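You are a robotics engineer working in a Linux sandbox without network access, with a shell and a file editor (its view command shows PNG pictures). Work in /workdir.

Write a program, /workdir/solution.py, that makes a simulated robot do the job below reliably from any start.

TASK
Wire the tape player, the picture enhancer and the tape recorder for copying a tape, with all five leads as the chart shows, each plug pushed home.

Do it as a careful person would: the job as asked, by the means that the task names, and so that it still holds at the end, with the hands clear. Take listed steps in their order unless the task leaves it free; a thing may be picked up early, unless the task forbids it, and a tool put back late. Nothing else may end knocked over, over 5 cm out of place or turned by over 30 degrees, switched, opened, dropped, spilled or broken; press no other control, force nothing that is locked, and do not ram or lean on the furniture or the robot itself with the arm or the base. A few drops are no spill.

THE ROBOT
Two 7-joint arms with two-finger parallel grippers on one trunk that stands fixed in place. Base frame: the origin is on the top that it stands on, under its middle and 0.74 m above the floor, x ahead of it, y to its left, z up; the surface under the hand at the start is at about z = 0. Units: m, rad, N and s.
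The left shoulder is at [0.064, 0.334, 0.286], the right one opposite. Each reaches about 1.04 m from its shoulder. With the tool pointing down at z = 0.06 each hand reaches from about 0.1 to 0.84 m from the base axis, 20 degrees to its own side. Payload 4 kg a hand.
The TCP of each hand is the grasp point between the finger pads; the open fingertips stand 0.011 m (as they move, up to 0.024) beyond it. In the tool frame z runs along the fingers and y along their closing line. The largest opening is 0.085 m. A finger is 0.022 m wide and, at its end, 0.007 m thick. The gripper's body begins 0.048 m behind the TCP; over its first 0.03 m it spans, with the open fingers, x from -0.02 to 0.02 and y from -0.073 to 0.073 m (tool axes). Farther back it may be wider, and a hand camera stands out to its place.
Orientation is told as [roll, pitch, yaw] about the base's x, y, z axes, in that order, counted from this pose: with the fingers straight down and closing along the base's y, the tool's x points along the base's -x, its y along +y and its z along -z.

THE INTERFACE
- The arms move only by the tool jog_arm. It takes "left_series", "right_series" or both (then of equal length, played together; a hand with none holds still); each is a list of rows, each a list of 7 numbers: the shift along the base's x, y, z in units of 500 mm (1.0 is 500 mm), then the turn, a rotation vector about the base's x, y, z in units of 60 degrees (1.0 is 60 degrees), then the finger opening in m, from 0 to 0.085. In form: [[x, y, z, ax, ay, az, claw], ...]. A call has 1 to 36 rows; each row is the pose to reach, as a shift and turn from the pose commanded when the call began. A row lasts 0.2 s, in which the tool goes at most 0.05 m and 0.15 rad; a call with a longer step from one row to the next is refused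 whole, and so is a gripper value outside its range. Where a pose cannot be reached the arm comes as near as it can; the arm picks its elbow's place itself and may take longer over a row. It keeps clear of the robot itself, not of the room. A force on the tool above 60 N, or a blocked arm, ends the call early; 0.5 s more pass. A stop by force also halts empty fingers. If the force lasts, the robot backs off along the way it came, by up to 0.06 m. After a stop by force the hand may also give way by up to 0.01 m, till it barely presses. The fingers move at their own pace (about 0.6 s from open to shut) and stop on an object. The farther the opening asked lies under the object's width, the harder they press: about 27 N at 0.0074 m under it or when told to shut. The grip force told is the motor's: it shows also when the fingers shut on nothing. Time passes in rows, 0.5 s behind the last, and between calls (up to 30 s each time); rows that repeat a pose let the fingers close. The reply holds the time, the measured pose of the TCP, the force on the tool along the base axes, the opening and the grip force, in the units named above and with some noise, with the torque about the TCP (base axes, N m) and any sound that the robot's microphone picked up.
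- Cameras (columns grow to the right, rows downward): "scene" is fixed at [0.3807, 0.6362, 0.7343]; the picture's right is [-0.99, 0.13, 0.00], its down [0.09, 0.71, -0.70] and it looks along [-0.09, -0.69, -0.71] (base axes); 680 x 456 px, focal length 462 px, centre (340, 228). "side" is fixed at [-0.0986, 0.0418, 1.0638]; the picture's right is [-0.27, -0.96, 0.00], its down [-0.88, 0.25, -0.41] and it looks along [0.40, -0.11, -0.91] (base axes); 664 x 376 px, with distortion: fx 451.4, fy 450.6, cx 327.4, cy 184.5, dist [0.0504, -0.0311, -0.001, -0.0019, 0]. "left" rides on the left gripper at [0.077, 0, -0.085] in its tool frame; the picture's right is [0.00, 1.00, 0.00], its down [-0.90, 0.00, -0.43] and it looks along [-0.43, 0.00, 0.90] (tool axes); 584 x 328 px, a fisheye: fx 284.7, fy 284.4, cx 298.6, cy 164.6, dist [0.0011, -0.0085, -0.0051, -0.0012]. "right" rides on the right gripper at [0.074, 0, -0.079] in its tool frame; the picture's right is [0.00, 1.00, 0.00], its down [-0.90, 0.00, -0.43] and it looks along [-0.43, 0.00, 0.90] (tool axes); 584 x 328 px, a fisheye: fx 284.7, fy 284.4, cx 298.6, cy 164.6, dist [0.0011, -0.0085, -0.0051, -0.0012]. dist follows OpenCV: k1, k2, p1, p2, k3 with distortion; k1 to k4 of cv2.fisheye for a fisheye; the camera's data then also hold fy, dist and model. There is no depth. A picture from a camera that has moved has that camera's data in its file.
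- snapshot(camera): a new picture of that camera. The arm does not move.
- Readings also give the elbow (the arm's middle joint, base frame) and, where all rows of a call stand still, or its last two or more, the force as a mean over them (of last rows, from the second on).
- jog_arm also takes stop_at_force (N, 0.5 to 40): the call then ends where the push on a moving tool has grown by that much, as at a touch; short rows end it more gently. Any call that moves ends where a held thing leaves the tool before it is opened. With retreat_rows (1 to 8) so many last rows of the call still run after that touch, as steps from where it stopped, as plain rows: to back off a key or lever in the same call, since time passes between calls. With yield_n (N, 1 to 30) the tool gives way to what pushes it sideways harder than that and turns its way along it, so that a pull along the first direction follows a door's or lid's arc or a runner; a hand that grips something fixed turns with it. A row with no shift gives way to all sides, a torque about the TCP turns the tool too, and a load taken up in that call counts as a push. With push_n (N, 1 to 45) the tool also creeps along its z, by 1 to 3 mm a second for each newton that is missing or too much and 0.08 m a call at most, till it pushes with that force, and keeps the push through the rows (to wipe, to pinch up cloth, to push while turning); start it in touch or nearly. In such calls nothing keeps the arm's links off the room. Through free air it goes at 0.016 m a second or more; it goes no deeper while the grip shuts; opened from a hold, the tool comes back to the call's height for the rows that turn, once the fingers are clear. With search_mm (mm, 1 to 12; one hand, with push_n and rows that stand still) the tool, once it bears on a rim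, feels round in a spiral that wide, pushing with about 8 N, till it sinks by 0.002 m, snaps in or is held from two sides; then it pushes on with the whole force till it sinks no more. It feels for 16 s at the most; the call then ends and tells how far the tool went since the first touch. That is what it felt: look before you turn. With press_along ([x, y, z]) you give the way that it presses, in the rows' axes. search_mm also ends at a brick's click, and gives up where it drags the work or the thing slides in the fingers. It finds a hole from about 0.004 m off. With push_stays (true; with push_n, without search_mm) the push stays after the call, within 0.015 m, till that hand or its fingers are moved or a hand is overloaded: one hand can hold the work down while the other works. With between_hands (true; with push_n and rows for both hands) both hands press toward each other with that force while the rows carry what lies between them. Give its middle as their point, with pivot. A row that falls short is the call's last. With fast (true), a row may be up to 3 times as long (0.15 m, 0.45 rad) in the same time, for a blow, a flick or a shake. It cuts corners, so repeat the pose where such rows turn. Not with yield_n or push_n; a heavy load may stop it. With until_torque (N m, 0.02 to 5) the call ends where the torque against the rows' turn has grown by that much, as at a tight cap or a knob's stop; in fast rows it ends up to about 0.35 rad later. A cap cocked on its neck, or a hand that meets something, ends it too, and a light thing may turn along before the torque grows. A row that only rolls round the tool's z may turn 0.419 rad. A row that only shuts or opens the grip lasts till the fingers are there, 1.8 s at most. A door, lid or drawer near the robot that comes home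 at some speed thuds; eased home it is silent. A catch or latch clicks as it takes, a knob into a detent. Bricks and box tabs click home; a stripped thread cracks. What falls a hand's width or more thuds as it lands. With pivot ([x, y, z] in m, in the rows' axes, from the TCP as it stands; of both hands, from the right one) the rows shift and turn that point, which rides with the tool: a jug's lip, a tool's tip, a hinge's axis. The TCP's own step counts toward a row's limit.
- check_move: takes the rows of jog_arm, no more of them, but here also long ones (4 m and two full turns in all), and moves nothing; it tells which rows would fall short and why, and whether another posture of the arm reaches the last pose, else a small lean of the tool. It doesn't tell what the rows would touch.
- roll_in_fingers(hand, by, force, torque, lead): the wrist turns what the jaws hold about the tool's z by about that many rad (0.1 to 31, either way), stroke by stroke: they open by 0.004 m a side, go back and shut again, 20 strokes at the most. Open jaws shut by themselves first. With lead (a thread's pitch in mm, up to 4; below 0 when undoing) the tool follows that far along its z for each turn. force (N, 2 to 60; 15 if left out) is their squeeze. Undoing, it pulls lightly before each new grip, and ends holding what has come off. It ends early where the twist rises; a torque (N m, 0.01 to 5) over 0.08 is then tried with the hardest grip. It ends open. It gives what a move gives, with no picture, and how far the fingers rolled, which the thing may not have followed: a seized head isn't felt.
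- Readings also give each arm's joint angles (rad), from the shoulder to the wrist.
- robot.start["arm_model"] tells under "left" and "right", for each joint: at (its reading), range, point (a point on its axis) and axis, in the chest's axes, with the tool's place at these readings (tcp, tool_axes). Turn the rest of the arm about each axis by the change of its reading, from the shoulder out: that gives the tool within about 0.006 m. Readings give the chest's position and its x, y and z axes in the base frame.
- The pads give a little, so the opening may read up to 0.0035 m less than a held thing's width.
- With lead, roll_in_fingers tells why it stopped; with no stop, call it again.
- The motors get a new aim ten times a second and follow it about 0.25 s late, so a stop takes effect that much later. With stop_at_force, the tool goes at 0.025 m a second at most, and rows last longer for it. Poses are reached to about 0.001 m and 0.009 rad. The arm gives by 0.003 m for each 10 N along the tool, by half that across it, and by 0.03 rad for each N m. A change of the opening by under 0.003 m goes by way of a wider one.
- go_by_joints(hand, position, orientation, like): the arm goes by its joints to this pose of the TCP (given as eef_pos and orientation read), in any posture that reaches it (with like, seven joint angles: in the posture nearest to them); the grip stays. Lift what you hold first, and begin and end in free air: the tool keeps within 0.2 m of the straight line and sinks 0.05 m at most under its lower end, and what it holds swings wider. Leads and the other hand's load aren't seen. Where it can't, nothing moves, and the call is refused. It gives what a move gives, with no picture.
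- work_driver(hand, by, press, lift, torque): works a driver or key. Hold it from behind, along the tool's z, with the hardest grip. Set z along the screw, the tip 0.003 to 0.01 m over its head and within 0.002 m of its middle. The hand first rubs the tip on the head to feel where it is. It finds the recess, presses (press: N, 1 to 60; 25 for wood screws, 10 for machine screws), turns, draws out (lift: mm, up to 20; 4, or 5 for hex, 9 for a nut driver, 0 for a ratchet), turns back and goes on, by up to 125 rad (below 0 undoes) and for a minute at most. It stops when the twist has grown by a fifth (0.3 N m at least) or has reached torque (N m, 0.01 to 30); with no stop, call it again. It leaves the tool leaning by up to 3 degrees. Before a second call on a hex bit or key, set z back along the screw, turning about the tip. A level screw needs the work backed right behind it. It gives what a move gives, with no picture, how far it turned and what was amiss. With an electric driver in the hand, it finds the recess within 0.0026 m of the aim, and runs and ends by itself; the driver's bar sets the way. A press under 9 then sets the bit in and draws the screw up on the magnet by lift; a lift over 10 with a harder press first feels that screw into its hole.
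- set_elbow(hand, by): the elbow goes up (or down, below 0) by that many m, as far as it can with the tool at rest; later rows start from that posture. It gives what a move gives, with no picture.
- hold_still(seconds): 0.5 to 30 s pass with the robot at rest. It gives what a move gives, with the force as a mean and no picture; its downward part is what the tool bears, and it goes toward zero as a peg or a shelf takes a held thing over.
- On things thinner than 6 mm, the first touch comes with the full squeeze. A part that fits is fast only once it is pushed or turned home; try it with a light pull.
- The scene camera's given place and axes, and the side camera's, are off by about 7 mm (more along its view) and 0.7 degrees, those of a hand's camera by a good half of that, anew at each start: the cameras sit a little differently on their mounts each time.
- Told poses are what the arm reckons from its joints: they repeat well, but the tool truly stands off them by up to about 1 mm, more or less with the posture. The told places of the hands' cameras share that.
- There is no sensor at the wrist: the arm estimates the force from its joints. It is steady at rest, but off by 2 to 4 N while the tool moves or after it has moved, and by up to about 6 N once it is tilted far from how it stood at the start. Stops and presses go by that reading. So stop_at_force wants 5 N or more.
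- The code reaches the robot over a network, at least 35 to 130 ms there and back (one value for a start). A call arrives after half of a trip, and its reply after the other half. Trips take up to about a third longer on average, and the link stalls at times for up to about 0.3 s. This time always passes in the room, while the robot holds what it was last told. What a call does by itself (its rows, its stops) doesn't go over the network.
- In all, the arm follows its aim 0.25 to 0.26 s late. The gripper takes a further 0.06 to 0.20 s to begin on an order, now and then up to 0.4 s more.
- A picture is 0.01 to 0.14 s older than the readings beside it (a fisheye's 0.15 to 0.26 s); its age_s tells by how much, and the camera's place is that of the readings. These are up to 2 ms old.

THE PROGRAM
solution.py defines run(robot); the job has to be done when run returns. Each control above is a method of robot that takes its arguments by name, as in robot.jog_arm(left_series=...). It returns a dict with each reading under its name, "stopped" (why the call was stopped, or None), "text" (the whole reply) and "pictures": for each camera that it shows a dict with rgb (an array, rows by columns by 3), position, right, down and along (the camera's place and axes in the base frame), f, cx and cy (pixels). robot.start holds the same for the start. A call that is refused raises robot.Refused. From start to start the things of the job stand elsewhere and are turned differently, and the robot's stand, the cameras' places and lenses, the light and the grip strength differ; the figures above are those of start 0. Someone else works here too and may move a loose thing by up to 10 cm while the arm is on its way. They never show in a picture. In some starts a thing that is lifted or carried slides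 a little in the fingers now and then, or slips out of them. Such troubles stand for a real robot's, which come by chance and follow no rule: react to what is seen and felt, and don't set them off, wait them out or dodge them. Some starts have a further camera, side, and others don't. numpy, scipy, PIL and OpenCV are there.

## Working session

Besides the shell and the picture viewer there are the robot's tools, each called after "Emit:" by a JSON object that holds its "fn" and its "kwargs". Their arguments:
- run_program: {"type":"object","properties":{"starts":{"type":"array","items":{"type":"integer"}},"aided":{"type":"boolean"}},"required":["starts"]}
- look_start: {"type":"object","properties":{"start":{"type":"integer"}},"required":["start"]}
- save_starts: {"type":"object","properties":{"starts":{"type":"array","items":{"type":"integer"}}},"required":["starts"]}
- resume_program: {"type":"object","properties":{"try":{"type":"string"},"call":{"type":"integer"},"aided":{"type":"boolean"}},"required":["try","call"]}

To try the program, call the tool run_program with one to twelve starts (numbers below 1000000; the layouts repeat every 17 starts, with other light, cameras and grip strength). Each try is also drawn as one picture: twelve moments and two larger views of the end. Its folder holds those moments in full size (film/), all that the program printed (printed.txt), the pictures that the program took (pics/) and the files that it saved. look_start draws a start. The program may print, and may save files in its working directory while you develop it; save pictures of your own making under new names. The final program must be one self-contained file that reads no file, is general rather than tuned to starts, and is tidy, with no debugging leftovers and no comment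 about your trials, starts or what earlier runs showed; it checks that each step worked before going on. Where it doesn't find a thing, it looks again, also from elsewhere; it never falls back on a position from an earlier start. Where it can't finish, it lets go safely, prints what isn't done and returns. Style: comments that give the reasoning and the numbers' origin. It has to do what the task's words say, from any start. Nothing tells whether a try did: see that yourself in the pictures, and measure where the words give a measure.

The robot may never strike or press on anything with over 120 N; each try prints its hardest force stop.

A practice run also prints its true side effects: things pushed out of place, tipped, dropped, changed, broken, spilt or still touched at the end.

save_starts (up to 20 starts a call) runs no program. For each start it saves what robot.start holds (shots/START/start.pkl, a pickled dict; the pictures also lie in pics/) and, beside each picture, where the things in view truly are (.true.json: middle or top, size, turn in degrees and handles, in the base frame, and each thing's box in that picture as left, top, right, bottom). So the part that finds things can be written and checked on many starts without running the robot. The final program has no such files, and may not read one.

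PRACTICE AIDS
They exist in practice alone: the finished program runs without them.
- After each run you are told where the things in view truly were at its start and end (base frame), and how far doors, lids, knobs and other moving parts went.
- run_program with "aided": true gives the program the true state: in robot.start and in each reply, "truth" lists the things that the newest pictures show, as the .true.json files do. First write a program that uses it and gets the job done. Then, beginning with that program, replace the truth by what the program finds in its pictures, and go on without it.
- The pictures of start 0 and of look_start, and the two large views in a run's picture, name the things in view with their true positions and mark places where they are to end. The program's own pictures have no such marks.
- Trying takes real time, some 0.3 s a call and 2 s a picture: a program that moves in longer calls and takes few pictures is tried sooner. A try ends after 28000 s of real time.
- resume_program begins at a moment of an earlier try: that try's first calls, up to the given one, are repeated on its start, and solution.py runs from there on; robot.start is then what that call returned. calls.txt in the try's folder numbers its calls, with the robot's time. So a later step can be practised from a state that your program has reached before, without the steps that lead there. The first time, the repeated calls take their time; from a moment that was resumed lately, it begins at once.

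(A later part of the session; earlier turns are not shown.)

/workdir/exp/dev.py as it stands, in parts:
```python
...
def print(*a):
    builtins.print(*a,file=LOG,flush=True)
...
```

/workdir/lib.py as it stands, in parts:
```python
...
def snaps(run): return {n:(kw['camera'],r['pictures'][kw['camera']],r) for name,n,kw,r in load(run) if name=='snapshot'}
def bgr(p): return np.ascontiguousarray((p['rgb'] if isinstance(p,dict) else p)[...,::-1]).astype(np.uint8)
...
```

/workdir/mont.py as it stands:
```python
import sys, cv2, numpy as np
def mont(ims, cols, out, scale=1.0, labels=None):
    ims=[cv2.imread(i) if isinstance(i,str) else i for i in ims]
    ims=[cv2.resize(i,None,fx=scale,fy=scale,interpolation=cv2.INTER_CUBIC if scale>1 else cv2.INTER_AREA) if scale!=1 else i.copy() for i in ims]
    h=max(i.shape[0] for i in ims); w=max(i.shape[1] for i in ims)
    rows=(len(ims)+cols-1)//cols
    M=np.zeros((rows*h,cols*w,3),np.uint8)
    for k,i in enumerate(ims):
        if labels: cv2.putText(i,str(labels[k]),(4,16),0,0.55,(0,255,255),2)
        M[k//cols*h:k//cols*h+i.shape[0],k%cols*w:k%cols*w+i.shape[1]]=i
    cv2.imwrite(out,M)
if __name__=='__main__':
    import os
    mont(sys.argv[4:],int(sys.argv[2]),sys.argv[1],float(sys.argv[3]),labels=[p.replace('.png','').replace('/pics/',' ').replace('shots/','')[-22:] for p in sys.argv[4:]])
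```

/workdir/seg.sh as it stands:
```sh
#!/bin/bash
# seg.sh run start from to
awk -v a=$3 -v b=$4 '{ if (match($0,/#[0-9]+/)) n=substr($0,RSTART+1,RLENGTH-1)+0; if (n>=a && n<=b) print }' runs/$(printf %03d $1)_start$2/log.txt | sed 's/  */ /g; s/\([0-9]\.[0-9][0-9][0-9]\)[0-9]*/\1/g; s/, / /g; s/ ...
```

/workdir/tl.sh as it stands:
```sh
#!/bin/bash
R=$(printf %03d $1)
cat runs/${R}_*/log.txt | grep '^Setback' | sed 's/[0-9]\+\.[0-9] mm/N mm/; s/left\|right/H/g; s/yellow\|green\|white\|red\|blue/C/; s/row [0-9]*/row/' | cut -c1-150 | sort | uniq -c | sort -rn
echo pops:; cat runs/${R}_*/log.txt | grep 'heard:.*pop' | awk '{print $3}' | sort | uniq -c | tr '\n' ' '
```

Emit:
{"fn": "run_program", "kwargs": {"starts": [16,33,50,0,34,85,30,69,73,74,75,76], "aided": true}}

```text
start 16: the program ran to its end; ended at 830 s after 373 calls; force stops 0; side effects: none; picture: runs/033_start16/film.png
truly, at the start (base frame, m): yellow lead middle [0.362, 0.202, 0.002]; yellow plug middle [0.372, 0.374, 0.007], turned 0.0 degrees; yellow plug middle [0.353, 0.031, 0.007], turned 2.0 degrees; green lead middle [0.36, -0.263, 0.002]; green plug middle [0.376, -0.092, 0.007], turned 0.0 degrees; green plug middle [0.344, -0.434, 0.007], turned -2.0 degrees; white lead middle [0.421, 0.119, 0.002]; white plug middle [0.448, 0.45, 0.007], turned 174.0 degrees; white plug middle [0.394, -0.211, 0.006], turned -3.0 degrees; red lead middle [0.249, 0.045, 0.002]; red plug middle [0.296, 0.372, 0.006], turned -11.0 degrees; red plug middle [0.192, -0.278, 0.007], turned 173.0 degrees; blue lead middle [0.238, -0.08, 0.003]; blue plug middle [0.219, 0.312, 0.007], turned 160.0 degrees; blue plug middle [0.299, -0.472, 0.006], turned 6.0 degrees; tape recorder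 middle [0.517, -0.256, 0.038], turned -89.0 degrees
truly, at the end (base frame, m): yellow lead middle [0.45, 0.07, 0.161]; yellow plug middle [0.478, 0.173, 0.089], turned -121.0 degrees; yellow plug middle [0.428, -0.024, 0.075], turned -178.0 degrees; green lead middle [0.446, -0.129, 0.172]; green plug middle [0.452, -0.079, 0.075], turned 157.0 degrees; green plug middle [0.463, -0.182, 0.089], turned -92.0 degrees; white lead middle [0.426, 0.023, 0.068]; white plug middle [0.494, 0.271, 0.089], turned -99.0 degrees; white plug middle [0.464, -0.231, 0.09], turned -75.0 degrees; red lead middle [0.42, -0.024, 0.091]; red plug middle [0.486, 0.222, 0.089], turned -109.0 degrees; red plug middle [0.465, -0.281, 0.09], turned -109.0 degrees; blue lead middle [0.425, -0.003, 0.092]; blue plug middle [0.502, 0.321, 0.087], turned -148.0 degrees; blue plug middle [0.465, -0.332, 0.087], turned -18.0 degrees
seated 10 tries [1, 1, 1, 1, 1, 5, 1, 1, 1, 1] wall 2144

start 33: the program ran to its end; ended at 730 s after 334 calls; force stops 0; side effects: none; picture: runs/033_start33/film.png
truly, at the start (base frame, m): yellow lead middle [0.362, 0.202, 0.002]; yellow plug middle [0.372, 0.374, 0.007], turned 0.0 degrees; yellow plug middle [0.353, 0.031, 0.007], turned 2.0 degrees; green lead middle [0.36, -0.263, 0.002]; green plug middle [0.376, -0.092, 0.007], turned 0.0 degrees; green plug middle [0.344, -0.434, 0.007], turned -2.0 degrees; white lead middle [0.421, 0.119, 0.002]; white plug middle [0.448, 0.449, 0.007], turned 174.0 degrees; white plug middle [0.394, -0.211, 0.006], turned -3.0 degrees; red lead middle [0.249, 0.045, 0.002]; red plug middle [0.296, 0.372, 0.006], turned -11.0 degrees; red plug middle [0.192, -0.278, 0.007], turned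 173.0 degrees; blue lead middle [0.238, -0.08, 0.003]; blue plug middle [0.219, 0.312, 0.007], turned 160.0 degrees; blue plug middle [0.299, -0.472, 0.006], turned 6.0 degrees; tape player middle [0.512, 0.223, 0.038], turned -89.0 degrees
truly, at the end (base frame, m): yellow lead middle [0.467, 0.084, 0.168]; yellow plug middle [0.482, 0.169, 0.089], turned -100.0 degrees; yellow plug middle [0.465, 0.02, 0.074], turned 157.0 degrees; green lead middle [0.452, -0.142, 0.135]; green plug middle [0.456, -0.04, 0.075], turned 128.0 degrees; green plug middle [0.464, -0.182, 0.089], turned -57.0 degrees; white lead middle [0.437, 0.014, 0.103]; white plug middle [0.497, 0.268, 0.089], turned -88.0 degrees; white plug middle [0.463, -0.232, 0.089], turned -116.0 degrees; red lead middle [0.434, -0.027, 0.083]; red plug middle [0.49, 0.219, 0.089], turned -90.0 degrees; red plug middle [0.464, -0.282, 0.089], turned -117.0 degrees; blue lead middle [0.437, -0.009, 0.082]; blue plug middle [0.505, 0.318, 0.087], turned -104.0 degrees; blue plug middle [0.465, -0.332, 0.087], turned -40.0 degrees
seated 10 tries [1, 1, 1, 1, 1, 3, 1, 1, 1, 1] wall 1992

start 50: the program ran to its end; ended at 866 s after 374 calls; force stops 0; side effects: none; picture: runs/033_start50/film.png
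truly, at the start (base frame, m): yellow lead middle [0.362, 0.202, 0.002]; yellow plug middle [0.372, 0.374, 0.007], turned 0.0 degrees; yellow plug middle [0.353, 0.031, 0.007], turned 2.0 degrees; green lead middle [0.36, -0.263, 0.002]; green plug middle [0.376, -0.092, 0.007], turned 0.0 degrees; green plug middle [0.344, -0.434, 0.007], turned -2.0 degrees; white lead middle [0.421, 0.119, 0.002]; white plug middle [0.448, 0.45, 0.007], turned 174.0 degrees; white plug middle [0.394, -0.211, 0.006], turned -3.0 degrees; red lead middle [0.249, 0.045, 0.002]; red plug middle [0.296, 0.372, 0.006], turned -11.0 degrees; red plug middle [0.192, -0.278, 0.007], turned 173.0 degrees; blue lead middle [0.238, -0.08, 0.003]; blue plug middle [0.219, 0.312, 0.007], turned 160.0 degrees; blue plug middle [0.299, -0.472, 0.006], turned 6.0 degrees; tape recorder middle [0.517, -0.256, 0.038], turned -89.0 degrees
truly, at the end (base frame, m): yellow lead middle [0.45, 0.069, 0.162]; yellow plug middle [0.48, 0.169, 0.089], turned -117.0 degrees; yellow plug middle [0.427, -0.024, 0.075], turned -173.0 degrees; green lead middle [0.458, -0.171, 0.105]; green plug middle [0.452, -0.079, 0.075], turned 147.0 degrees; green plug middle [0.464, -0.182, 0.089], turned -71.0 degrees; white lead middle [0.427, 0.024, 0.068]; white plug middle [0.494, 0.267, 0.089], turned -87.0 degrees; white plug middle [0.464, -0.23, 0.09], turned -152.0 degrees; red lead middle [0.42, -0.025, 0.089]; red plug middle [0.487, 0.218, 0.089], turned -97.0 degrees; red plug middle [0.464, -0.282, 0.089], turned -113.0 degrees; blue lead middle [0.426, -0.004, 0.087]; blue plug middle [0.502, 0.317, 0.087], turned -171.0 degrees; blue plug middle [0.465, -0.332, 0.087], turned -60.0 degrees
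seated 10 tries [1, 1, 1, 1, 1, 5, 1, 1, 1, 1] wall 2263

start 0: the program ran to its end; ended at 1022 s after 410 calls; force stops 0; side effects: none; picture: runs/033_start0/film.png
truly, at the start (base frame, m): yellow lead middle [0.275, 0.15, 0.002]; yellow plug middle [0.28, 0.322, 0.007], turned 2.0 degrees; yellow plug middle [0.271, -0.022, 0.007], turned 3.0 degrees; green lead middle [0.323, -0.346, 0.002]; green plug middle [0.272, -0.182, 0.007], turned -168.0 degrees; green plug middle [0.374, -0.51, 0.007], turned 22.0 degrees; white lead middle [0.183, -0.064, 0.002]; white plug middle [0.169, 0.261, 0.006], turned -179.0 degrees; white plug middle [0.196, -0.389, 0.006], turned -7.0 degrees; red lead middle [0.197, -0.066, 0.003]; red plug middle [0.224, 0.264, 0.007], turned 58.0 degrees; red plug middle [0.165, -0.395, 0.007], turned -7.0 degrees; blue lead middle [0.15, -0.168, 0.003]; blue plug middle [0.09, 0.23, 0.006], turned 8.0 degrees; blue plug middle [0.204, -0.567, 0.006], turned -173.0 degrees; wiring chart middle [0.578, -0.094, 0.186], turned -88.0 degrees
truly, at the end (base frame, m): yellow lead middle [0.349, -0.033, 0.171]; yellow plug middle [0.36, 0.034, 0.089], turned -118.0 degrees; yellow plug middle [0.357, -0.083, 0.074], turned 151.0 degrees; green lead middle [0.377, -0.211, 0.168]; green plug middle [0.358, -0.143, 0.074], turned -73.0 degrees; green plug middle [0.374, -0.283, 0.089], turned -78.0 degrees; white lead middle [0.323, -0.099, 0.073]; white plug middle [0.355, 0.134, 0.089], turned -117.0 degrees; white plug middle [0.384, -0.332, 0.089], turned -91.0 degrees; red lead middle [0.33, -0.146, 0.083]; red plug middle [0.357, 0.084, 0.089], turned -117.0 degrees; red plug middle [0.395, -0.381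, 0.089], turned 177.0 degrees; blue lead middle [0.329, -0.13, 0.085]; blue plug middle [0.352, 0.184, 0.087], turned 88.0 degrees; blue plug middle [0.406, -0.429, 0.087], turned 35.0 degrees
seated 10 tries [1, 1, 2, 2, 1, 2, 1, 2, 2, 1] wall 2582

start 34: the program ran to its end; ended at 1195 s after 486 calls; force stops 0; side effects: none; picture: runs/033_start34/film.png
truly, at the start (base frame, m): yellow lead middle [0.275, 0.15, 0.002]; yellow plug middle [0.28, 0.322, 0.007], turned 2.0 degrees; yellow plug middle [0.271, -0.022, 0.007], turned 3.0 degrees; green lead middle [0.323, -0.346, 0.002]; green plug middle [0.272, -0.182, 0.007], turned -168.0 degrees; green plug middle [0.374, -0.51, 0.007], turned 22.0 degrees; white lead middle [0.183, -0.064, 0.002]; white plug middle [0.169, 0.261, 0.006], turned -179.0 degrees; white plug middle [0.196, -0.389, 0.006], turned -7.0 degrees; red lead middle [0.197, -0.066, 0.003]; red plug middle [0.224, 0.264, 0.007], turned 58.0 degrees; red plug middle [0.165, -0.395, 0.007], turned -7.0 degrees; blue lead middle [0.15, -0.168, 0.003]; blue plug middle [0.09, 0.23, 0.006], turned 8.0 degrees; blue plug middle [0.204, -0.567, 0.006], turned -173.0 degrees; wiring chart middle [0.578, -0.094, 0.186], turned -88.0 degrees
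truly, at the end (base frame, m): yellow lead middle [0.349, -0.033, 0.171]; yellow plug middle [0.36, 0.034, 0.089], turned -116.0 degrees; yellow plug middle [0.357, -0.083, 0.074], turned 152.0 degrees; green lead middle [0.369, -0.221, 0.166]; green plug middle [0.358, -0.143, 0.074], turned -61.0 degrees; green plug middle [0.369, -0.291, 0.089], turned -52.0 degrees; white lead middle [0.325, -0.104, 0.071]; white plug middle [0.355, 0.134, 0.089], turned -118.0 degrees; white plug middle [0.382, -0.339, 0.089], turned -60.0 degrees; red lead middle [0.327, -0.146, 0.078]; red plug middle [0.357, 0.084, 0.089], turned -123.0 degrees; red plug middle [0.396, -0.387, 0.089], turned -180.0 degrees; blue lead middle [0.327, -0.134, 0.075]; blue plug middle [0.352, 0.184, 0.087], turned -114.0 degrees; blue plug middle [0.409, -0.436, 0.087], turned -111.0 degrees
seated 10 tries [2, 1, 5, 2, 1, 2, 1, 2, 1, 1] wall 2679

start 85: the program ran to its end; ended at 1365 s after 548 calls; force stops 0; side effects: none; picture: runs/033_start85/film.png
truly, at the start (base frame, m): yellow lead middle [0.276, 0.15, 0.002]; yellow plug middle [0.28, 0.322, 0.007], turned 2.0 degrees; yellow plug middle [0.271, -0.022, 0.007], turned 3.0 degrees; green lead middle [0.322, -0.346, 0.002]; green plug middle [0.272, -0.182, 0.007], turned -169.0 degrees; green plug middle [0.374, -0.51, 0.007], turned 22.0 degrees; white lead middle [0.183, -0.064, 0.002]; white plug middle [0.169, 0.26, 0.006], turned -180.0 degrees; white plug middle [0.196, -0.389, 0.006], turned -7.0 degrees; red lead middle [0.197, -0.066, 0.003]; red plug middle [0.224, 0.264, 0.007], turned 58.0 degrees; red plug middle [0.165, -0.395, 0.007], turned -7.0 degrees; blue lead middle [0.15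, -0.168, 0.003]; blue plug middle [0.09, 0.23, 0.006], turned 8.0 degrees; blue plug middle [0.203, -0.567, 0.006], turned -173.0 degrees; wiring chart middle [0.578, -0.094, 0.186], turned -88.0 degrees
truly, at the end (base frame, m): yellow lead middle [0.344, -0.022, 0.168]; yellow plug middle [0.361, 0.034, 0.09], turned -94.0 degrees; yellow plug middle [0.351, -0.063, 0.074], turned 160.0 degrees; green lead middle [0.35, -0.202, 0.167]; green plug middle [0.35, -0.123, 0.074], turned -116.0 degrees; green plug middle [0.37, -0.29, 0.089], turned -60.0 degrees; white lead middle [0.322, -0.099, 0.07]; white plug middle [0.355, 0.134, 0.089], turned -131.0 degrees; white plug middle [0.383, -0.338, 0.09], turned -67.0 degrees; red lead middle [0.33, -0.139, 0.084]; red plug middle [0.357, 0.084, 0.089], turned -124.0 degrees; red plug middle [0.396, -0.386, 0.089], turned 145.0 degrees; blue lead middle [0.329, -0.132, 0.085]; blue plug middle [0.352, 0.184, 0.087], turned 95.0 degrees; blue plug middle [0.409, -0.435, 0.087], turned 37.0 degrees
seated 10 tries [3, 1, 2, 1, 1, 5, 1, 2, 1, 1] wall 3097

start 30: the program ran to its end; ended at 867 s after 430 calls; force stops 0; side effects: none; picture: runs/033_start30/film.png
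truly, at the start (base frame, m): yellow lead middle [0.32, 0.084, 0.007]; yellow plug middle [0.342, 0.254, 0.006], turned -7.0 degrees; yellow plug middle [0.284, -0.084, 0.007], turned 170.0 degrees; green lead middle [0.334, -0.156, 0.004]; green plug middle [0.288, 0.009, 0.006], turned 19.0 degrees; green plug middle [0.364, -0.325, 0.006], turned -171.0 degrees; white lead middle [0.364, -0.101, 0.003]; white plug middle [0.293, 0.223, 0.006], turned 7.0 degrees; white plug middle [0.423, -0.426, 0.007], turned 50.0 degrees; red lead middle [0.335, 0.074, 0.002]; red plug middle [0.383, 0.4, 0.007], turned -5.0 degrees; red plug middle [0.28, -0.25, 0.007], turned 173.0 degrees; blue lead middle [0.269, 0.023, 0.002]; blue plug middle [0.264, 0.427, 0.007], turned 8.0 degrees; blue plug middle [0.275, -0.381, 0.006], turned 2.0 degrees; tape recorder middle [0.5, -0.255, 0.038], turned -90.0 degrees
truly, at the end (base frame, m): yellow lead middle [0.386, 0.096, 0.114]; yellow plug middle [0.441, 0.142, 0.092], turned -46.0 degrees; yellow plug middle [0.429, 0.031, 0.078], turned 162.0 degrees; green lead middle [0.441, -0.106, 0.16]; green plug middle [0.441, -0.028, 0.074], turned 42.0 degrees; green plug middle [0.454, -0.184, 0.089], turned -76.0 degrees; white lead middle [0.391, 0.041, 0.063]; white plug middle [0.452, 0.242, 0.089], turned 36.0 degrees; white plug middle [0.403, -0.243, 0.007], turned -5.0 degrees; red lead middle [0.408, -0.034, 0.075]; red plug middle [0.447, 0.191, 0.09], turned -25.0 degrees; red plug middle [0.459, -0.282, 0.09], turned -131.0 degrees; blue lead middle [0.412, -0.02, 0.071]; blue plug middle [0.457, 0.291, 0.087], turned -83.0 degrees; blue plug middle [0.462, -0.334, 0.087], turned -60.0 degrees
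seated 9 tries [1, 1, 1, 1, 1, 14, 1, 1, 1, 1] wall 2130

start 69: the program ran to its end; ended at 623 s after 271 calls; force stops 0; side effects: none; picture: runs/033_start69/film.png
truly, at the start (base frame, m): yellow lead middle [0.269, 0.042, 0.002]; yellow plug middle [0.292, 0.213, 0.007], turned 167.0 degrees; yellow plug middle [0.246, -0.128, 0.007], turned -6.0 degrees; green lead middle [0.293, -0.271, 0.002]; green plug middle [0.301, -0.099, 0.007], turned 3.0 degrees; green plug middle [0.285, -0.442, 0.007], turned 1.0 degrees; white lead middle [0.297, 0.014, 0.002]; white plug middle [0.333, 0.343, 0.006], turned 174.0 degrees; white plug middle [0.252, -0.315, 0.006], turned -7.0 degrees; red lead middle [0.212, -0.041, 0.002]; red plug middle [0.24, 0.29, 0.007], turned 0.0 degrees; red plug middle [0.153, -0.365, 0.007], turned -20.0 degrees; blue lead middle [0.237, -0.061, 0.002]; blue plug middle [0.288, 0.34, 0.007], turned 5.0 degrees; blue plug middle [0.186, -0.461, 0.006], turned -10.0 degrees; tape recorder middle [0.462, -0.285, 0.038], turned -90.0 degrees
truly, at the end (base frame, m): yellow lead middle [0.395, 0.003, 0.17]; yellow plug middle [0.413, 0.077, 0.089], turned -100.0 degrees; yellow plug middle [0.395, -0.037, 0.075], turned -133.0 degrees; green lead middle [0.391, -0.15, 0.171]; green plug middle [0.397, -0.096, 0.074], turned 157.0 degrees; green plug middle [0.409, -0.211, 0.089], turned -77.0 degrees; white lead middle [0.358, -0.033, 0.07]; white plug middle [0.403, 0.176, 0.089], turned -105.0 degrees; white plug middle [0.408, -0.26, 0.089], turned -46.0 degrees; red lead middle [0.352, -0.085, 0.074]; red plug middle [0.408, 0.127, 0.089], turned -116.0 degrees; red plug middle [0.409, -0.31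, 0.089], turned -101.0 degrees; blue lead middle [0.345, -0.064, 0.072]; blue plug middle [0.398, 0.226, 0.087], turned -111.0 degrees; blue plug middle [0.409, -0.36, 0.087], turned -141.0 degrees
seated 10 tries [1, 1, 1, 1, 1, 1, 2, 1, 1, 1] wall 1541

start 73: the program ran to its end; ended at 664 s after 298 calls; force stops 1, the hardest at 60 N; side effects: none; picture: runs/033_start73/film.png
truly, at the start (base frame, m): yellow lead middle [0.35, 0.235, 0.002]; yellow plug middle [0.339, 0.407, 0.007], turned 7.0 degrees; yellow plug middle [0.362, 0.064, 0.007], turned 12.0 degrees; green lead middle [0.298, -0.154, 0.007]; green plug middle [0.382, -0.014, 0.006], turned 141.0 degrees; green plug middle [0.314, -0.309, 0.006], turned 27.0 degrees; white lead middle [0.341, 0.084, 0.007]; white plug middle [0.299, 0.387, 0.006], turned -2.0 degrees; white plug middle [0.256, -0.189, 0.008], turned -89.0 degrees; red lead middle [0.315, -0.13, 0.002]; red plug middle [0.283, 0.2, 0.006], turned 4.0 degrees; red plug middle [0.348, -0.459, 0.007], turned 10.0 degrees; blue lead middle [0.24, -0.088, 0.002]; blue plug middle [0.276, 0.315, 0.007], turned 3.0 degrees; blue plug middle [0.203, -0.49, 0.006], turned -4.0 degrees; tape player middle [0.507, 0.206, 0.038], turned -92.0 degrees
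truly, at the end (base frame, m): yellow lead middle [0.411, 0.08, 0.122]; yellow plug middle [0.451, 0.133, 0.089], turned -103.0 degrees; yellow plug middle [0.455, 0.009, 0.074], turned 161.0 degrees; green lead middle [0.43, -0.123, 0.09]; green plug middle [0.456, -0.051, 0.074], turned -57.0 degrees; green plug middle [0.455, -0.171, 0.089], turned 44.0 degrees; white lead middle [0.46, 0.013, 0.111]; white plug middle [0.454, 0.233, 0.089], turned -113.0 degrees; white plug middle [0.453, -0.221, 0.089], turned 80.0 degrees; red lead middle [0.401, -0.044, 0.1]; red plug middle [0.453, 0.183, 0.09], turned -99.0 degrees; red plug middle [0.452, -0.271, 0.089], turned -87.0 degrees; blue lead middle [0.398, -0.024, 0.069]; blue plug middle [0.456, 0.283, 0.087], turned -97.0 degrees; blue plug middle [0.451, -0.321, 0.087], turned -73.0 degrees
seated 10 tries [1, 1, 1, 2, 2, 1, 1, 1, 1, 1] wall 1836

start 74: the program ran to its end; ended at 648 s after 276 calls; force stops 0; side effects: none; picture: runs/033_start74/film.png
truly, at the start (base frame, m): yellow lead middle [0.385, 0.194, 0.002]; yellow plug middle [0.425, 0.361, 0.007], turned -10.0 degrees; yellow plug middle [0.344, 0.027, 0.007], turned -9.0 degrees; green lead middle [0.385, -0.302, 0.002]; green plug middle [0.379, -0.13, 0.007], turned 7.0 degrees; green plug middle [0.391, -0.473, 0.007], turned 6.0 degrees; white lead middle [0.332, -0.123, 0.002]; white plug middle [0.35, 0.207, 0.006], turned 168.0 degrees; white plug middle [0.333, -0.455, 0.006], turned 1.0 degrees; red lead middle [0.295, -0.034, 0.002]; red plug middle [0.331, 0.295, 0.007], turned -6.0 degrees; red plug middle [0.259, -0.364, 0.007], turned 2.0 degrees; blue lead middle [0.216, -0.195, 0.002]; blue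 plug middle [0.211, 0.209, 0.007], turned 9.0 degrees; blue plug middle [0.221, -0.599, 0.006], turned 2.0 degrees; tape player middle [0.512, 0.151, 0.038], turned -93.0 degrees
truly, at the end (base frame, m): yellow lead middle [0.458, 0.047, 0.111]; yellow plug middle [0.457, 0.079, 0.09], turned 14.0 degrees; yellow plug middle [0.458, -0.041, 0.074], turned 18.0 degrees; green lead middle [0.466, -0.186, 0.125]; green plug middle [0.456, -0.101, 0.074], turned 32.0 degrees; green plug middle [0.46, -0.211, 0.089], turned -100.0 degrees; white lead middle [0.408, -0.032, 0.074]; white plug middle [0.461, 0.178, 0.089], turned -166.0 degrees; white plug middle [0.458, -0.261, 0.089], turned -85.0 degrees; red lead middle [0.41, -0.081, 0.077]; red plug middle [0.458, 0.128, 0.089], turned -97.0 degrees; red plug middle [0.456, -0.311, 0.089], turned 173.0 degrees; blue lead middle [0.404, -0.067, 0.073]; blue plug middle [0.463, 0.228, 0.087], turned -111.0 degrees; blue plug middle [0.454, -0.361, 0.087], turned -105.0 degrees
seated 10 tries [1, 1, 2, 1, 1, 1, 1, 1, 1, 1] wall 1687

start 75: the program ran to its end; ended at 763 s after 336 calls; force stops 0; side effects: none; picture: runs/033_start75/film.png
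truly, at the start (base frame, m): yellow lead middle [0.334, 0.213, 0.007]; yellow plug middle [0.368, 0.381, 0.006], turned -13.0 degrees; yellow plug middle [0.287, 0.048, 0.006], turned 162.0 degrees; green lead middle [0.382, -0.22, 0.002]; green plug middle [0.353, -0.051, 0.007], turned 15.0 degrees; green plug middle [0.41, -0.389, 0.007], turned 14.0 degrees; white lead middle [0.319, 0.029, 0.003]; white plug middle [0.305, 0.358, 0.006], turned -3.0 degrees; white plug middle [0.311, -0.298, 0.006], turned 169.0 degrees; red lead middle [0.315, -0.066, 0.002]; red plug middle [0.38, 0.257, 0.007], turned -13.0 degrees; red plug middle [0.279, -0.395, 0.007], turned 1.0 degrees; blue lead middle [0.218, 0.127, 0.002]; blue plug middle [0.19, 0.53, 0.007], turned 12.0 degrees; blue plug middle [0.246, -0.276, 0.006], turned 5.0 degrees; tape player middle [0.499, 0.258, 0.038], turned -89.0 degrees
truly, at the end (base frame, m): yellow lead middle [0.451, 0.11, 0.169]; yellow plug middle [0.448, 0.182, 0.089], turned 47.0 degrees; yellow plug middle [0.437, 0.066, 0.074], turned 159.0 degrees; green lead middle [0.422, -0.053, 0.169]; green plug middle [0.442, 0.007, 0.074], turned 107.0 degrees; green plug middle [0.438, -0.113, 0.089], turned -52.0 degrees; white lead middle [0.395, 0.053, 0.076]; white plug middle [0.445, 0.282, 0.089], turned -71.0 degrees; white plug middle [0.44, -0.163, 0.09], turned -48.0 degrees; red lead middle [0.397, 0.004, 0.076]; red plug middle [0.447, 0.232, 0.089], turned -113.0 degrees; red plug middle [0.442, -0.213, 0.089], turned -53.0 degrees; blue lead middle [0.383, 0.039, 0.071]; blue plug middle [0.444, 0.332, 0.087], turned -103.0 degrees; blue plug middle [0.444, -0.263, 0.087], turned -144.0 degrees
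seated 10 tries [1, 1, 2, 1, 2, 1, 1, 1, 2, 1] wall 1833

start 76: the program ran to its end; ended at 759 s after 321 calls; force stops 0; side effects: none; picture: runs/033_start76/film.png
truly, at the start (base frame, m): yellow lead middle [0.365, 0.201, 0.002]; yellow plug middle [0.363, 0.373, 0.007], turned 13.0 degrees; yellow plug middle [0.367, 0.03, 0.007], turned 2.0 degrees; green lead middle [0.397, -0.167, 0.002]; green plug middle [0.41, 0.004, 0.007], turned 1.0 degrees; green plug middle [0.383, -0.338, 0.007], turned -1.0 degrees; white lead middle [0.311, -0.016, 0.002]; white plug middle [0.323, 0.313, 0.007], turned 113.0 degrees; white plug middle [0.301, -0.347, 0.007], turned 0.0 degrees; red lead middle [0.349, -0.092, 0.003]; red plug middle [0.274, 0.222, 0.006], turned 29.0 degrees; red plug middle [0.378, -0.421, 0.006], turned -175.0 degrees; blue lead middle [0.247, -0.119, 0.002]; blue plug middle [0.239, 0.285, 0.007], turned 9.0 degrees; blue plug middle [0.255, -0.523, 0.006], turned 2.0 degrees; tape recorder middle [0.511, -0.247, 0.038], turned -86.0 degrees
truly, at the end (base frame, m): yellow lead middle [0.468, 0.099, 0.107]; yellow plug middle [0.458, 0.129, 0.089], turned 12.0 degrees; yellow plug middle [0.484, 0.016, 0.074], turned -4.0 degrees; green lead middle [0.451, -0.11, 0.162]; green plug middle [0.486, -0.044, 0.074], turned 122.0 degrees; green plug middle [0.473, -0.159, 0.09], turned -81.0 degrees; white lead middle [0.416, 0.003, 0.079]; white plug middle [0.448, 0.228, 0.089], turned -18.0 degrees; white plug middle [0.471, -0.208, 0.089], turned -59.0 degrees; red lead middle [0.472, -0.071, 0.126]; red plug middle [0.453, 0.178, 0.089], turned -35.0 degrees; red plug middle [0.47, -0.258, 0.089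], turned -96.0 degrees; blue lead middle [0.405, -0.018, 0.072]; blue plug middle [0.443, 0.278, 0.087], turned -117.0 degrees; blue plug middle [0.468, -0.308, 0.087], turned -126.0 degrees
seated 10 tries [1, 2, 1, 1, 1, 1, 1, 1, 1, 1] wall 1998
```

```bash
cd /workdir; ./tl.sh 33; echo; python3 sm.py 33
```

```text
     16 Setback: no way to take the C plug where it lies.
      5 Setback: the fingers, N mm apart, do not hold the lead as they should.
      1 Setback: the robot refused: it found no way there; nothing moved.
      1 Setback: the lead is caught.
      1 Setback: the arm has no room for that move.
      1 Setback: the H arm did not get there (None).
      1 Setback: no clear way for the H arm.
pops:
      1 carry_out 
START 0
  #106 green r1 (372 -511 6) h-71 t0 SHIFT r r0 l0 k0 st7>(264 -544 8) s-90 c0.8
  #143 green e1 (229 -202 6) h135 t0 SEAT l r0 l22 k0 s180 c1.7 !no clear way for left arm.
  #195 white r1 (194 -390 6) h-98 t0 SHIFT l r0 l50 k0 st50>(249 -383 8) s-113 c1.5
  #260 red r1 (157 -388 6) h-98 t0 SHIFT l r0 l25 k0 st122>(266 -300 8) s-113 c4.2
  #305 blue p1 (85 138 6) h124 t0 SHIFT r r0 l0 k0 st13>(220 124 8) s90 c0.9
START 16
  #171 white r1 (388 -207 6) h-95 t0 !no way to take white plug wh
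  #177 white r2 SHIFT l r0 l50 k0 st62>(338 116 32) s-145 c3.3 !fingers, 0.0 mm apart FOLLOW
  #224 white r3 (389 -208 6) h-94 t0 SHIFT r r0 l25 k0 st98>(335 -137 8) s-90 c2.7
  #242 white r4 (292 -225 9) h-165 t9 SHIFT l r0 l25 k0 st13>(318 -211 9) s-90 c0.4
START 30
  #167 white r1 (399 -367 11) h-87 t-12 SHIFT l r30 l25 k0 st19>(331 -415 8) s-90 c1.0 !fingers, 0.0 mm apart
  #183 white r2 (405 -369 6) h-90 t0 !no way to take white plug wh
  #200 white r3 (405 -369 6) h-90 t0 !no way to take white plug wh
  #206 white r4 (405 -369 6) h-91 t0 !no way to take white plug wh
  #212 white r5 (405 -369 6) h-91 t0 !no way to take white plug wh
  #218 white r6 (405 -369 6) h-91 t0 !no way to take white plug wh
  #247 white r7 (406 -366 7) h-91 t3 !no way to take white plug wh
  #254 white r8 (406 -367 7) h-92 t4 !no way to take white plug wh
  #262 white r9 (405 -367 8) h-92 t5 !no way to take white plug wh
  #270 white r10 (405 -367 8) h-92 t4 !no way to take white plug wh
  #278 white r11 (406 -367 8) h-92 t4 !no way to take white plug wh
  #313 white r12 (405 -369 6) h-90 t0 !no way to take white plug wh
  #375 white r13 SHIFT l r30 l25 k0 st50>(316 106 100) s-142 c1.7 FOLLOW
  #403 white r14 (404 -243 6) h-89 t0 !no way to take white plug wh
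START 33
  #177 white r1 (390 -208 6) h-94 t0 !no way to take white plug wh
  #185 white r2 SHIFT l r30 l25 k0 st146>(316 163 100) s-145 c2.2 FOLLOW
START 34
  #59 yellow p1 (280 323 6) h88 t0 SEAT l r0 l42 k0 s60 c1.6 !right arm did not get there 
  #123 green r1 (374 -509 6) h-70 t0 g3 SHIFT r r0 l0 k-25 st7>(471 -623 8) s-67 c1.8 !lead is caught. !robot refused: it found no w
  #171 green r2 (366 -514 6) h-79 t0 !no way to take green plug wh
  #179 green r3 (367 -514 6) h-78 t0 SHIFT r r0 l0 k-25 st13>(273 -568 8) s-113 c1.2
  #198 green r4 (272 -569 6) h-112 t0 SHIFT r r0 l25 k0 st7>(240 -533 8) s-135 c0.7
  #234 green e1 (290 -244 6) h99 t0 SHIFT l r0 l-25 k0 st7>(246 -132 8) s135 c0.3
  #309 white r1 (196 -388 6) h-98 t0 SHIFT l r0 l50 k0 st50>(236 -270 8) s-90 c1.8
  #379 red r1 (159 -386 6) h-98 t0 SHIFT l r0 l50 k-25 st50>(240 -379 8) s-113 c6.0
START 50
  #172 white r1 (389 -208 6) h-94 t0 !no way to take white plug wh
  #180 white r2 SHIFT r r0 l25 k0 st50>(304 158 100) s-157 c3.4 !fingers, 0.0 mm apart FOLLOW
  #217 white r3 (390 -208 6) h-94 t0 SHIFT r r0 l0 k0 st110>(336 -98 8) s-90 c2.1 !fingers, 0.0 mm apart
  #234 white r4 (387 -220 6) h-90 t0 SHIFT l r0 l-50 k-25 st134>(339 40 8) s-113 c3.6
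START 69
  #128 white p1 (333 347 6) h85 t0 SHIFT l r0 l-25 k0 st7>(373 420 8) s90 c0.2
START 73
  #86 green e1 (366 -11 8) h102 t5 SHIFT r r0 l-25 k0 st7>(335 -21 9) s135 c0.4
  #177 red p1 (286 180 6) h94 t0 SEAT l r0 l50 k-12 s75 c3.8 !fingers, 3.6 mm apart
START 74
  #57 green r1 (390 -474 6) h-88 t0 SHIFT r r0 l25 k0 st13>(255 -474 8) s-135 c0.9
START 75
  #77 green r1 (409 -389 6) h-80 t0 SHIFT l r0 l25 k0 st19>(339 -343 8) s-67 c0.9
  #147 red p1 (380 257 6) h75 t0 SHIFT r r0 l25 k-25 st50>(339 196 8) s68 c2.0
  #266 blue p1 (190 528 6) h93 t0 SHIFT l r0 l-25 k0 st19>(274 522 8) s112 c0.3
START 76
  #76 yellow e1 (363 1 6) h-82 t0 SHIFT l r0 l25 k0 st74>(346 98 11) s-113 c1.2
START 85
  #103 green r1 (373 -511 6) h-72 t0 SHIFT r r0 l0 k-25 st7>(262 -544 8) s-113 c1.5
  #194 white r1 (194 -390 6) h-97 t0 SHIFT r r0 l50 k0 st62>(243 -183 8) s-67 c2.0
  #213 white r2 (245 -237 8) h-119 t3 SHIFT l r0 l25 k0 st7>(231 -162 9) s-90 c0.5
  #236 white r3 (232 -160 6) h-125 t0 SEAT r r0 l42 k24 s-75 c2.4 !arm has no room for that mov
  #265 white r4 (233 -164 17) h-141 t-19 SHIFT r r30 l25 k0 st19>(235 -158 11) s-113 c0.1 POP
  #300 yellow p2 (431 66 82) h129 t0 g4 SHIFT r r0 l-25 k0 st7>(224 57 8) s135 c0.6
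  #425 red r1 (157 -388 6) h-98 t0 SHIFT r r0 l-50 k25 st7>(224 -340 8) s-90 c2.0
```

```bash
cd /workdir; export OMP_NUM_THREADS=1 OPENBLAS_NUM_THREADS=1; cat > mv.py <<'E'
from lib import *
# mv.py RUN[.START]...: when devices or the chart truly moved, and when seated plugs changed height
runs=[]
for a in sys.argv[1:]: runs+=[a] if '.' in a else ['%s.%d'%(a,s) for s in sorted(int(d.split('start')[1]) for d in glob.glob('runs/%03d_*'%int(a)))]
for run in runs:
    last={}; o=[]; H={}
    for n,(c,p,r) in snaps(run).items():
        for t in r['truth']:
            k=t['name']
            if k in('tape player','tape recorder','picture enhancer','wiring chart'):
                v=np.r_[np.array(t['centre'][:2])*1000,t['yaw']+90]
                if k in last and np.abs(v-last[k][1]).max()>2: o.append('%s #%d-%d %s>%s'%(k.split()[1][:3],last[k][0],n,last[k][1].astype(int),v.astype(int)))
                last[k]=(n,v)
            elif 'plug' in k and t.get('tilt',90)<4 and 0.07<t['centre'][2]<0.097:
                key=(k,[K for K in H if K[0]==k and abs(K[1]-t['centre'][1])<0.045][:1] or [(k,t['centre'][1])])[1][0]
                z=t['centre'][2]; z=round(1000*(z-(0.074 if z<0.083 else 0.087 if 'blue' in k else 0.089)))
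                if (z>1)!=(H.get(key,(0,0))[1]>1): o.append('%s y%.2f #%d-%d +%d'%(k.split()[0],key[1],H.get(key,(0,0))[0],n,z))
                H[key]=(n,z)
    print(run,*o,sep=' | ')
E
python3 mv.py 33; ./seg.sh 33 73 177 200 | cut -c1-230
```

```text
33.0 | rec #25-48 [ 410 -340    3]>[ 442 -345   12] | green y-0.14 #0-168 +6 | green y-0.14 #168-177 +0
33.16 | pla #23-59 [512 224   1]>[542 238  -9] | yellow y0.01 #0-85 +6 | yellow y0.01 #85-93 +1 | green y-0.04 #0-127 +3 | green y-0.04 #161-166 +1 | enh #235-246 [474 -16  -4]>[456 -44  24]
33.30 | rec #27-47 [ 500 -255    0]>[ 511 -256    3] | green y-0.04 #0-141 +7 | green y-0.04 #141-149 +0 | yellow y0.14 #396-406 +3 | yellow y0.01 #396-406 +4 | enh #396-406 [493 -16  -1]>[452   5  12]
33.33 | pla #23-60 [512 223   1]>[546 235  -9] | yellow y0.01 #0-86 +5 | green y-0.05 #0-127 +7 | yellow y0.01 #167-172 +1 | green y-0.05 #218-228 +1 | enh #218-228 [474 -16  -4]>[479 -12  -9]
33.34 | rec #27-51 [ 410 -340    3]>[ 437 -349   14] | yellow y-0.08 #0-118 +6 | yellow y-0.08 #118-126 +0 | rec #149-170 [ 437 -349   14]>[ 440 -349   16] | green y-0.14 #0-280 +6 | green y-0.14 #280-291 +0
33.50 | pla #23-59 [512 224   1]>[543 235  -9] | yellow y0.01 #0-85 +7 | green y-0.05 #0-127 +7 | green y-0.05 #161-166 +1 | enh #229-251 [474 -16  -4]>[470 -21   2] | yellow y0.01 #257-270 +1 | enh #257-270 [470 -21   2]>[456 -43  24]
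33.69 | yellow y-0.03 #0-55 +6 | yellow y-0.03 #55-64 +1 | green y-0.10 #0-99 +7 | green y-0.10 #99-107 +0
33.73 | yellow y0.01 #0-61 +4 | yellow y0.01 #61-69 +0
33.74 | yellow y-0.04 #0-52 +7 | yellow y-0.04 #52-61 +0
33.75 | yellow y0.07 #0-72 +7 | yellow y0.07 #72-80 +0 | green y0.01 #0-142 +6 | green y0.01 #142-151 +0
33.76 | yellow y0.02 #0-114 +3 | yellow y0.02 #114-123 +0 | rec #23-130 [ 511 -247    4]>[ 524 -235   -2] | green y-0.04 #0-163 +7 | green y-0.04 #163-172 +0
33.85 | rec #26-46 [ 410 -340    3]>[ 441 -349   15] | yellow y-0.08 #0-98 +7 | yellow y-0.08 #98-106 +0 | green y-0.14 #0-169 +5 | green y-0.14 #169-177 +0 | yellow y-0.08 #274-284 +2 | enh #274-284 [ 376 -113    1]>[368 -94  -2]
 #177 carry_out right [0.450 -0.328 0.211] F [-0.3 0.0 -2.7] gap 0.023
== #177 t388 red ('player' 'SOUND 2') 1
 guess #177 red [0.281 0.198 0.006] head 91 match 0.88
 #178 close_views go_ left [0.349 0.069 0.501] F [-1.0 -3.1 0.4] gap 0.023
 #179 close_views go_ left [0.247 0.131 0.099] F [0.4 -1.4 2.0] gap 0.023
 #180 close_views left [0.248 0.131 0.099] F [0.17 -1.24 1.82] gap 0.023
 #182 close_views go_ left [0.274 0.190 0.116] F [0.9 -2.3 2.1] gap 0.023
 #183 close_views left [0.274 0.190 0.116] F [0.76 -2.19 2.05] gap 0.023
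 PLUG #184 [0.285 0.180 0.006] head 94 tilt 0 match 0.90 err [-0.1 1.4 -0.5] yaw -176.0 tilt 90
 SEAT left roll 0 lean 50 skew -12 rev 0 st 0.019 side 75 to [0.452 0.183 0.094] cost 3.77
 #185 get_ready right [0.351 -0.328 0.719] F [-0.3 1.3 0.6] gap 0.023
 #186 get_ready go_ left [0.274 0.190 0.237] F [0.5 -0.2 -0.2] gap 0.023
 #187 get_ready go_ left [0.284 0.164 0.299] F [1.7 0.5 -0.1] gap 0.023
 #188 get_ready go_ left [0.284 0.164 0.178] F [1.2 -1.3 0.0] gap 0.023
 #189 take left [0.286 0.163 0.049] F [1.2 1.0 0.5] gap 0.027
 #191 take left [0.285 0.164 0.026] F [1.9 -0.1 8.1] gap 0.027
 #192 take left [0.284 0.164 0.027] F [4.28 4.05 8.18] gap 0.003 stopped in row 1 (left hand): the force on the tool passed its limit at 60 N (the rea
 #193 lay_back left [0.283 0.164 0.027] F [0.87 1.67 3.33] gap 0.027
 #194 lay_back left [0.283 0.163 0.176] F [2.0 -1.1 -1.0] gap 0.027
Setback: the fingers 3.6 mm apart do not hold the lead as they should.
== #194 t424 red ('player' 'SOUND 2') 2
 guess #194 red [0.285 0.180 0.007] head 94 match 0.80
 #195 close_views left [0.237 0.093 0.075] F [0.6 -0.1 -0.4] gap 0.027
 #196 close_views left [0.237 0.093 0.075] F [0.84 -0.13 -0.93] gap 0.027
 #198 close_views left [0.223 0.214 0.181] F [1.3 -1.0 0.7] gap 0.027
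 #199 close_views left [0.291 0.235 0.090] F [-0.2 -0.7 0.5] gap 0.027
 #200 close_views left [0.291 0.235 0.090] F [0.0 -0.73 0.01] gap 0.027
```

```bash
cd /workdir; export OMP_NUM_THREADS=1 OPENBLAS_NUM_THREADS=1; grep -E "#19[12] " runs/033_start73/log.txt; grep -A1 "PLUG #20" runs/033_start73/log.txt; python3 - <<'E'
from lib import *
S=snaps('33.73'); ims=[cv2.resize(bgr(S[n][1])[40:300,150:450],None,fx=1.5,fy=1.5,interpolation=cv2.INTER_CUBIC) for n in (184,190,201)]
cv2.imwrite('tmp/a.png',np.hstack(ims))
E
```

```text
       #191 419.5 take jog left [0.285, 0.1642, 0.0262] F [1.9, -0.1, 8.1] gap 0.0279
    #192 420.6 take jog left [0.2847, 0.1644, 0.0275] F [4.28, 4.05, 8.18] gap 0.0036 stopped in row 1 (left hand): the force on the tool passed its limit at 60 N (the readings are from after the stop); the commanded pose is now the measured one
 PLUG #20 [0.2998 0.3888 0.0065] head 87 tilt 0 match 0.63 err [0.8 1.8 0.5] yaw -2.0 tilt 90
== #20 t25 yellow ('player', 'VIDEO OUT') 1
--
 PLUG #201 [0.2826 0.2057 0.01  ] head 90 tilt 2 match 0.90 err [-0.4  1.7  0. ] yaw 179.0 tilt 90
 SEAT left roll 0 lean 58 skew 0 rev 0 st 0.019 side 105 to [0.452 0.183 0.094] cost 1.26
```

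View /workdir/tmp/a.png

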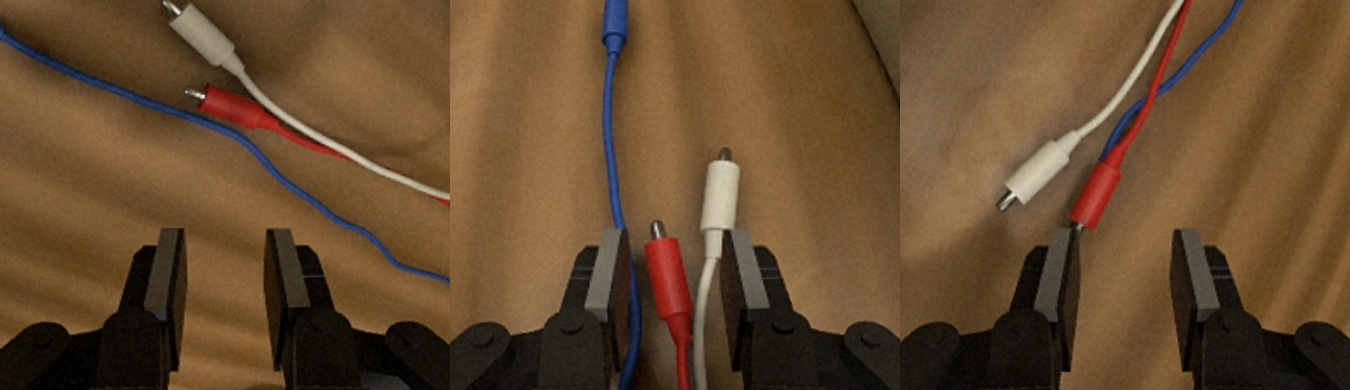

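```bash
cd /workdir; export OMP_NUM_THREADS=1 OPENBLAS_NUM_THREADS=1; cat show.py; ./seg.sh 33 16 224 246 | cut -c1-150; python3 show.py 33.16 3 0.8 174-177 228-250
```

```text
from lib import *
# show.py run cols scale n1 n2 ... (or a-b ranges)
S=snaps(sys.argv[1]); ns=[]
for a in sys.argv[4:]:
    if '-' in a: lo,hi=map(int,a.split('-')); ns+=[n for n in S if lo<=n<=hi]
    else: ns.append(int(a))
mont([bgr(S[n][1]) for n in ns],int(sys.argv[2]),'tmp/a.png',float(sys.argv[3]),labels=['%d %s %s'%(n,S[n][0],S[n][2]['tag']) for n in ns])
 #224 lay_back left [0.590 0.335 0.208] F [1.9 -1.0 -1.3] gap 0.023
Setback: the fingers 0.0 mm apart do not hold the lead as they should.
== #224 t456 white ('recorder' 'SOUND 1') 3
 guess #224 white [ 0.388 -0.206 0.01 ] head -95 match 0.80
 #225 close_views left [0.350 0.327 0.718] F [1.7 0.0 -0.7] gap 0.023
 #226 close_views right [0.298 -0.143 0.126] F [-2.9 2.1 -2.0] gap 0.023
 #227 close_views right [0.298 -0.143 0.126] F [-3.79 1.97 -1.37] gap 0.023
 #229 close_views right [0.290 -0.148 0.115] F [-3.2 0.9 -2.6] gap 0.023
 #230 close_views right [0.282 -0.141 0.109] F [-2.7 0.5 -3.0] gap 0.023
 #231 close_views right [0.282 -0.141 0.109] F [-2.56 0.89 -3.6] gap 0.023
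 PLUG #232 [ 0.388 -0.208 0.006] head -94 tilt 0 match 0.71 err [-1.2 -2. -0.5] yaw 175.0 tilt 90
 SHIFT right roll 0 lean 25 skew 0 rev 1 st 0.098 side -90 to [ 0.335 -0.137 0.008] cost 2.66
 #233 get_ready right [0.398 -0.125 0.262] F [-4.5 -0.2 -0.5] gap 0.023
 #234 take right [0.397 -0.123 0.050] F [-4.1 -0.7 1.2] gap 0.013
 #236 take right [0.398 -0.124 0.026] F [-1.9 0.1 1.0] gap 0.013
 #237 take right [0.398 -0.124 0.026] F [-2.34 -0.29 0.95] gap 0.002
 #238 carry_out right [0.398 -0.123 0.134] F [-2.5 2.7 -2.9] gap 0.002
 #239 carry_out right [0.334 -0.136 0.052] F [-3.0 0.3 1.1] gap 0.002
 #240 carry_out right [0.334 -0.135 0.032] F [-1.3 0.1 0.0] gap 0.002
 #241 carry_out right [0.334 -0.135 0.032] F [-1.51 0.13 -0.32] gap 0.023
 #242 carry_out right [0.334 -0.101 0.214] F [-3.0 -0.8 -1.7] gap 0.023
== #242 t507 white ('recorder' 'SOUND 1') 4
 guess #242 white [ 0.334 -0.221 0.007] head -90 match 1.00
 #243 close_views right [0.287 -0.122 0.194] F [-3.9 0.8 -2.2] gap 0.023
 #244 close_views right [0.265 -0.152 0.073] F [-3.1 1.1 -1.0] gap 0.023
 #245 close_views right [0.265 -0.152 0.073] F [-2.82 0.8 -1.62] gap 0.023
```

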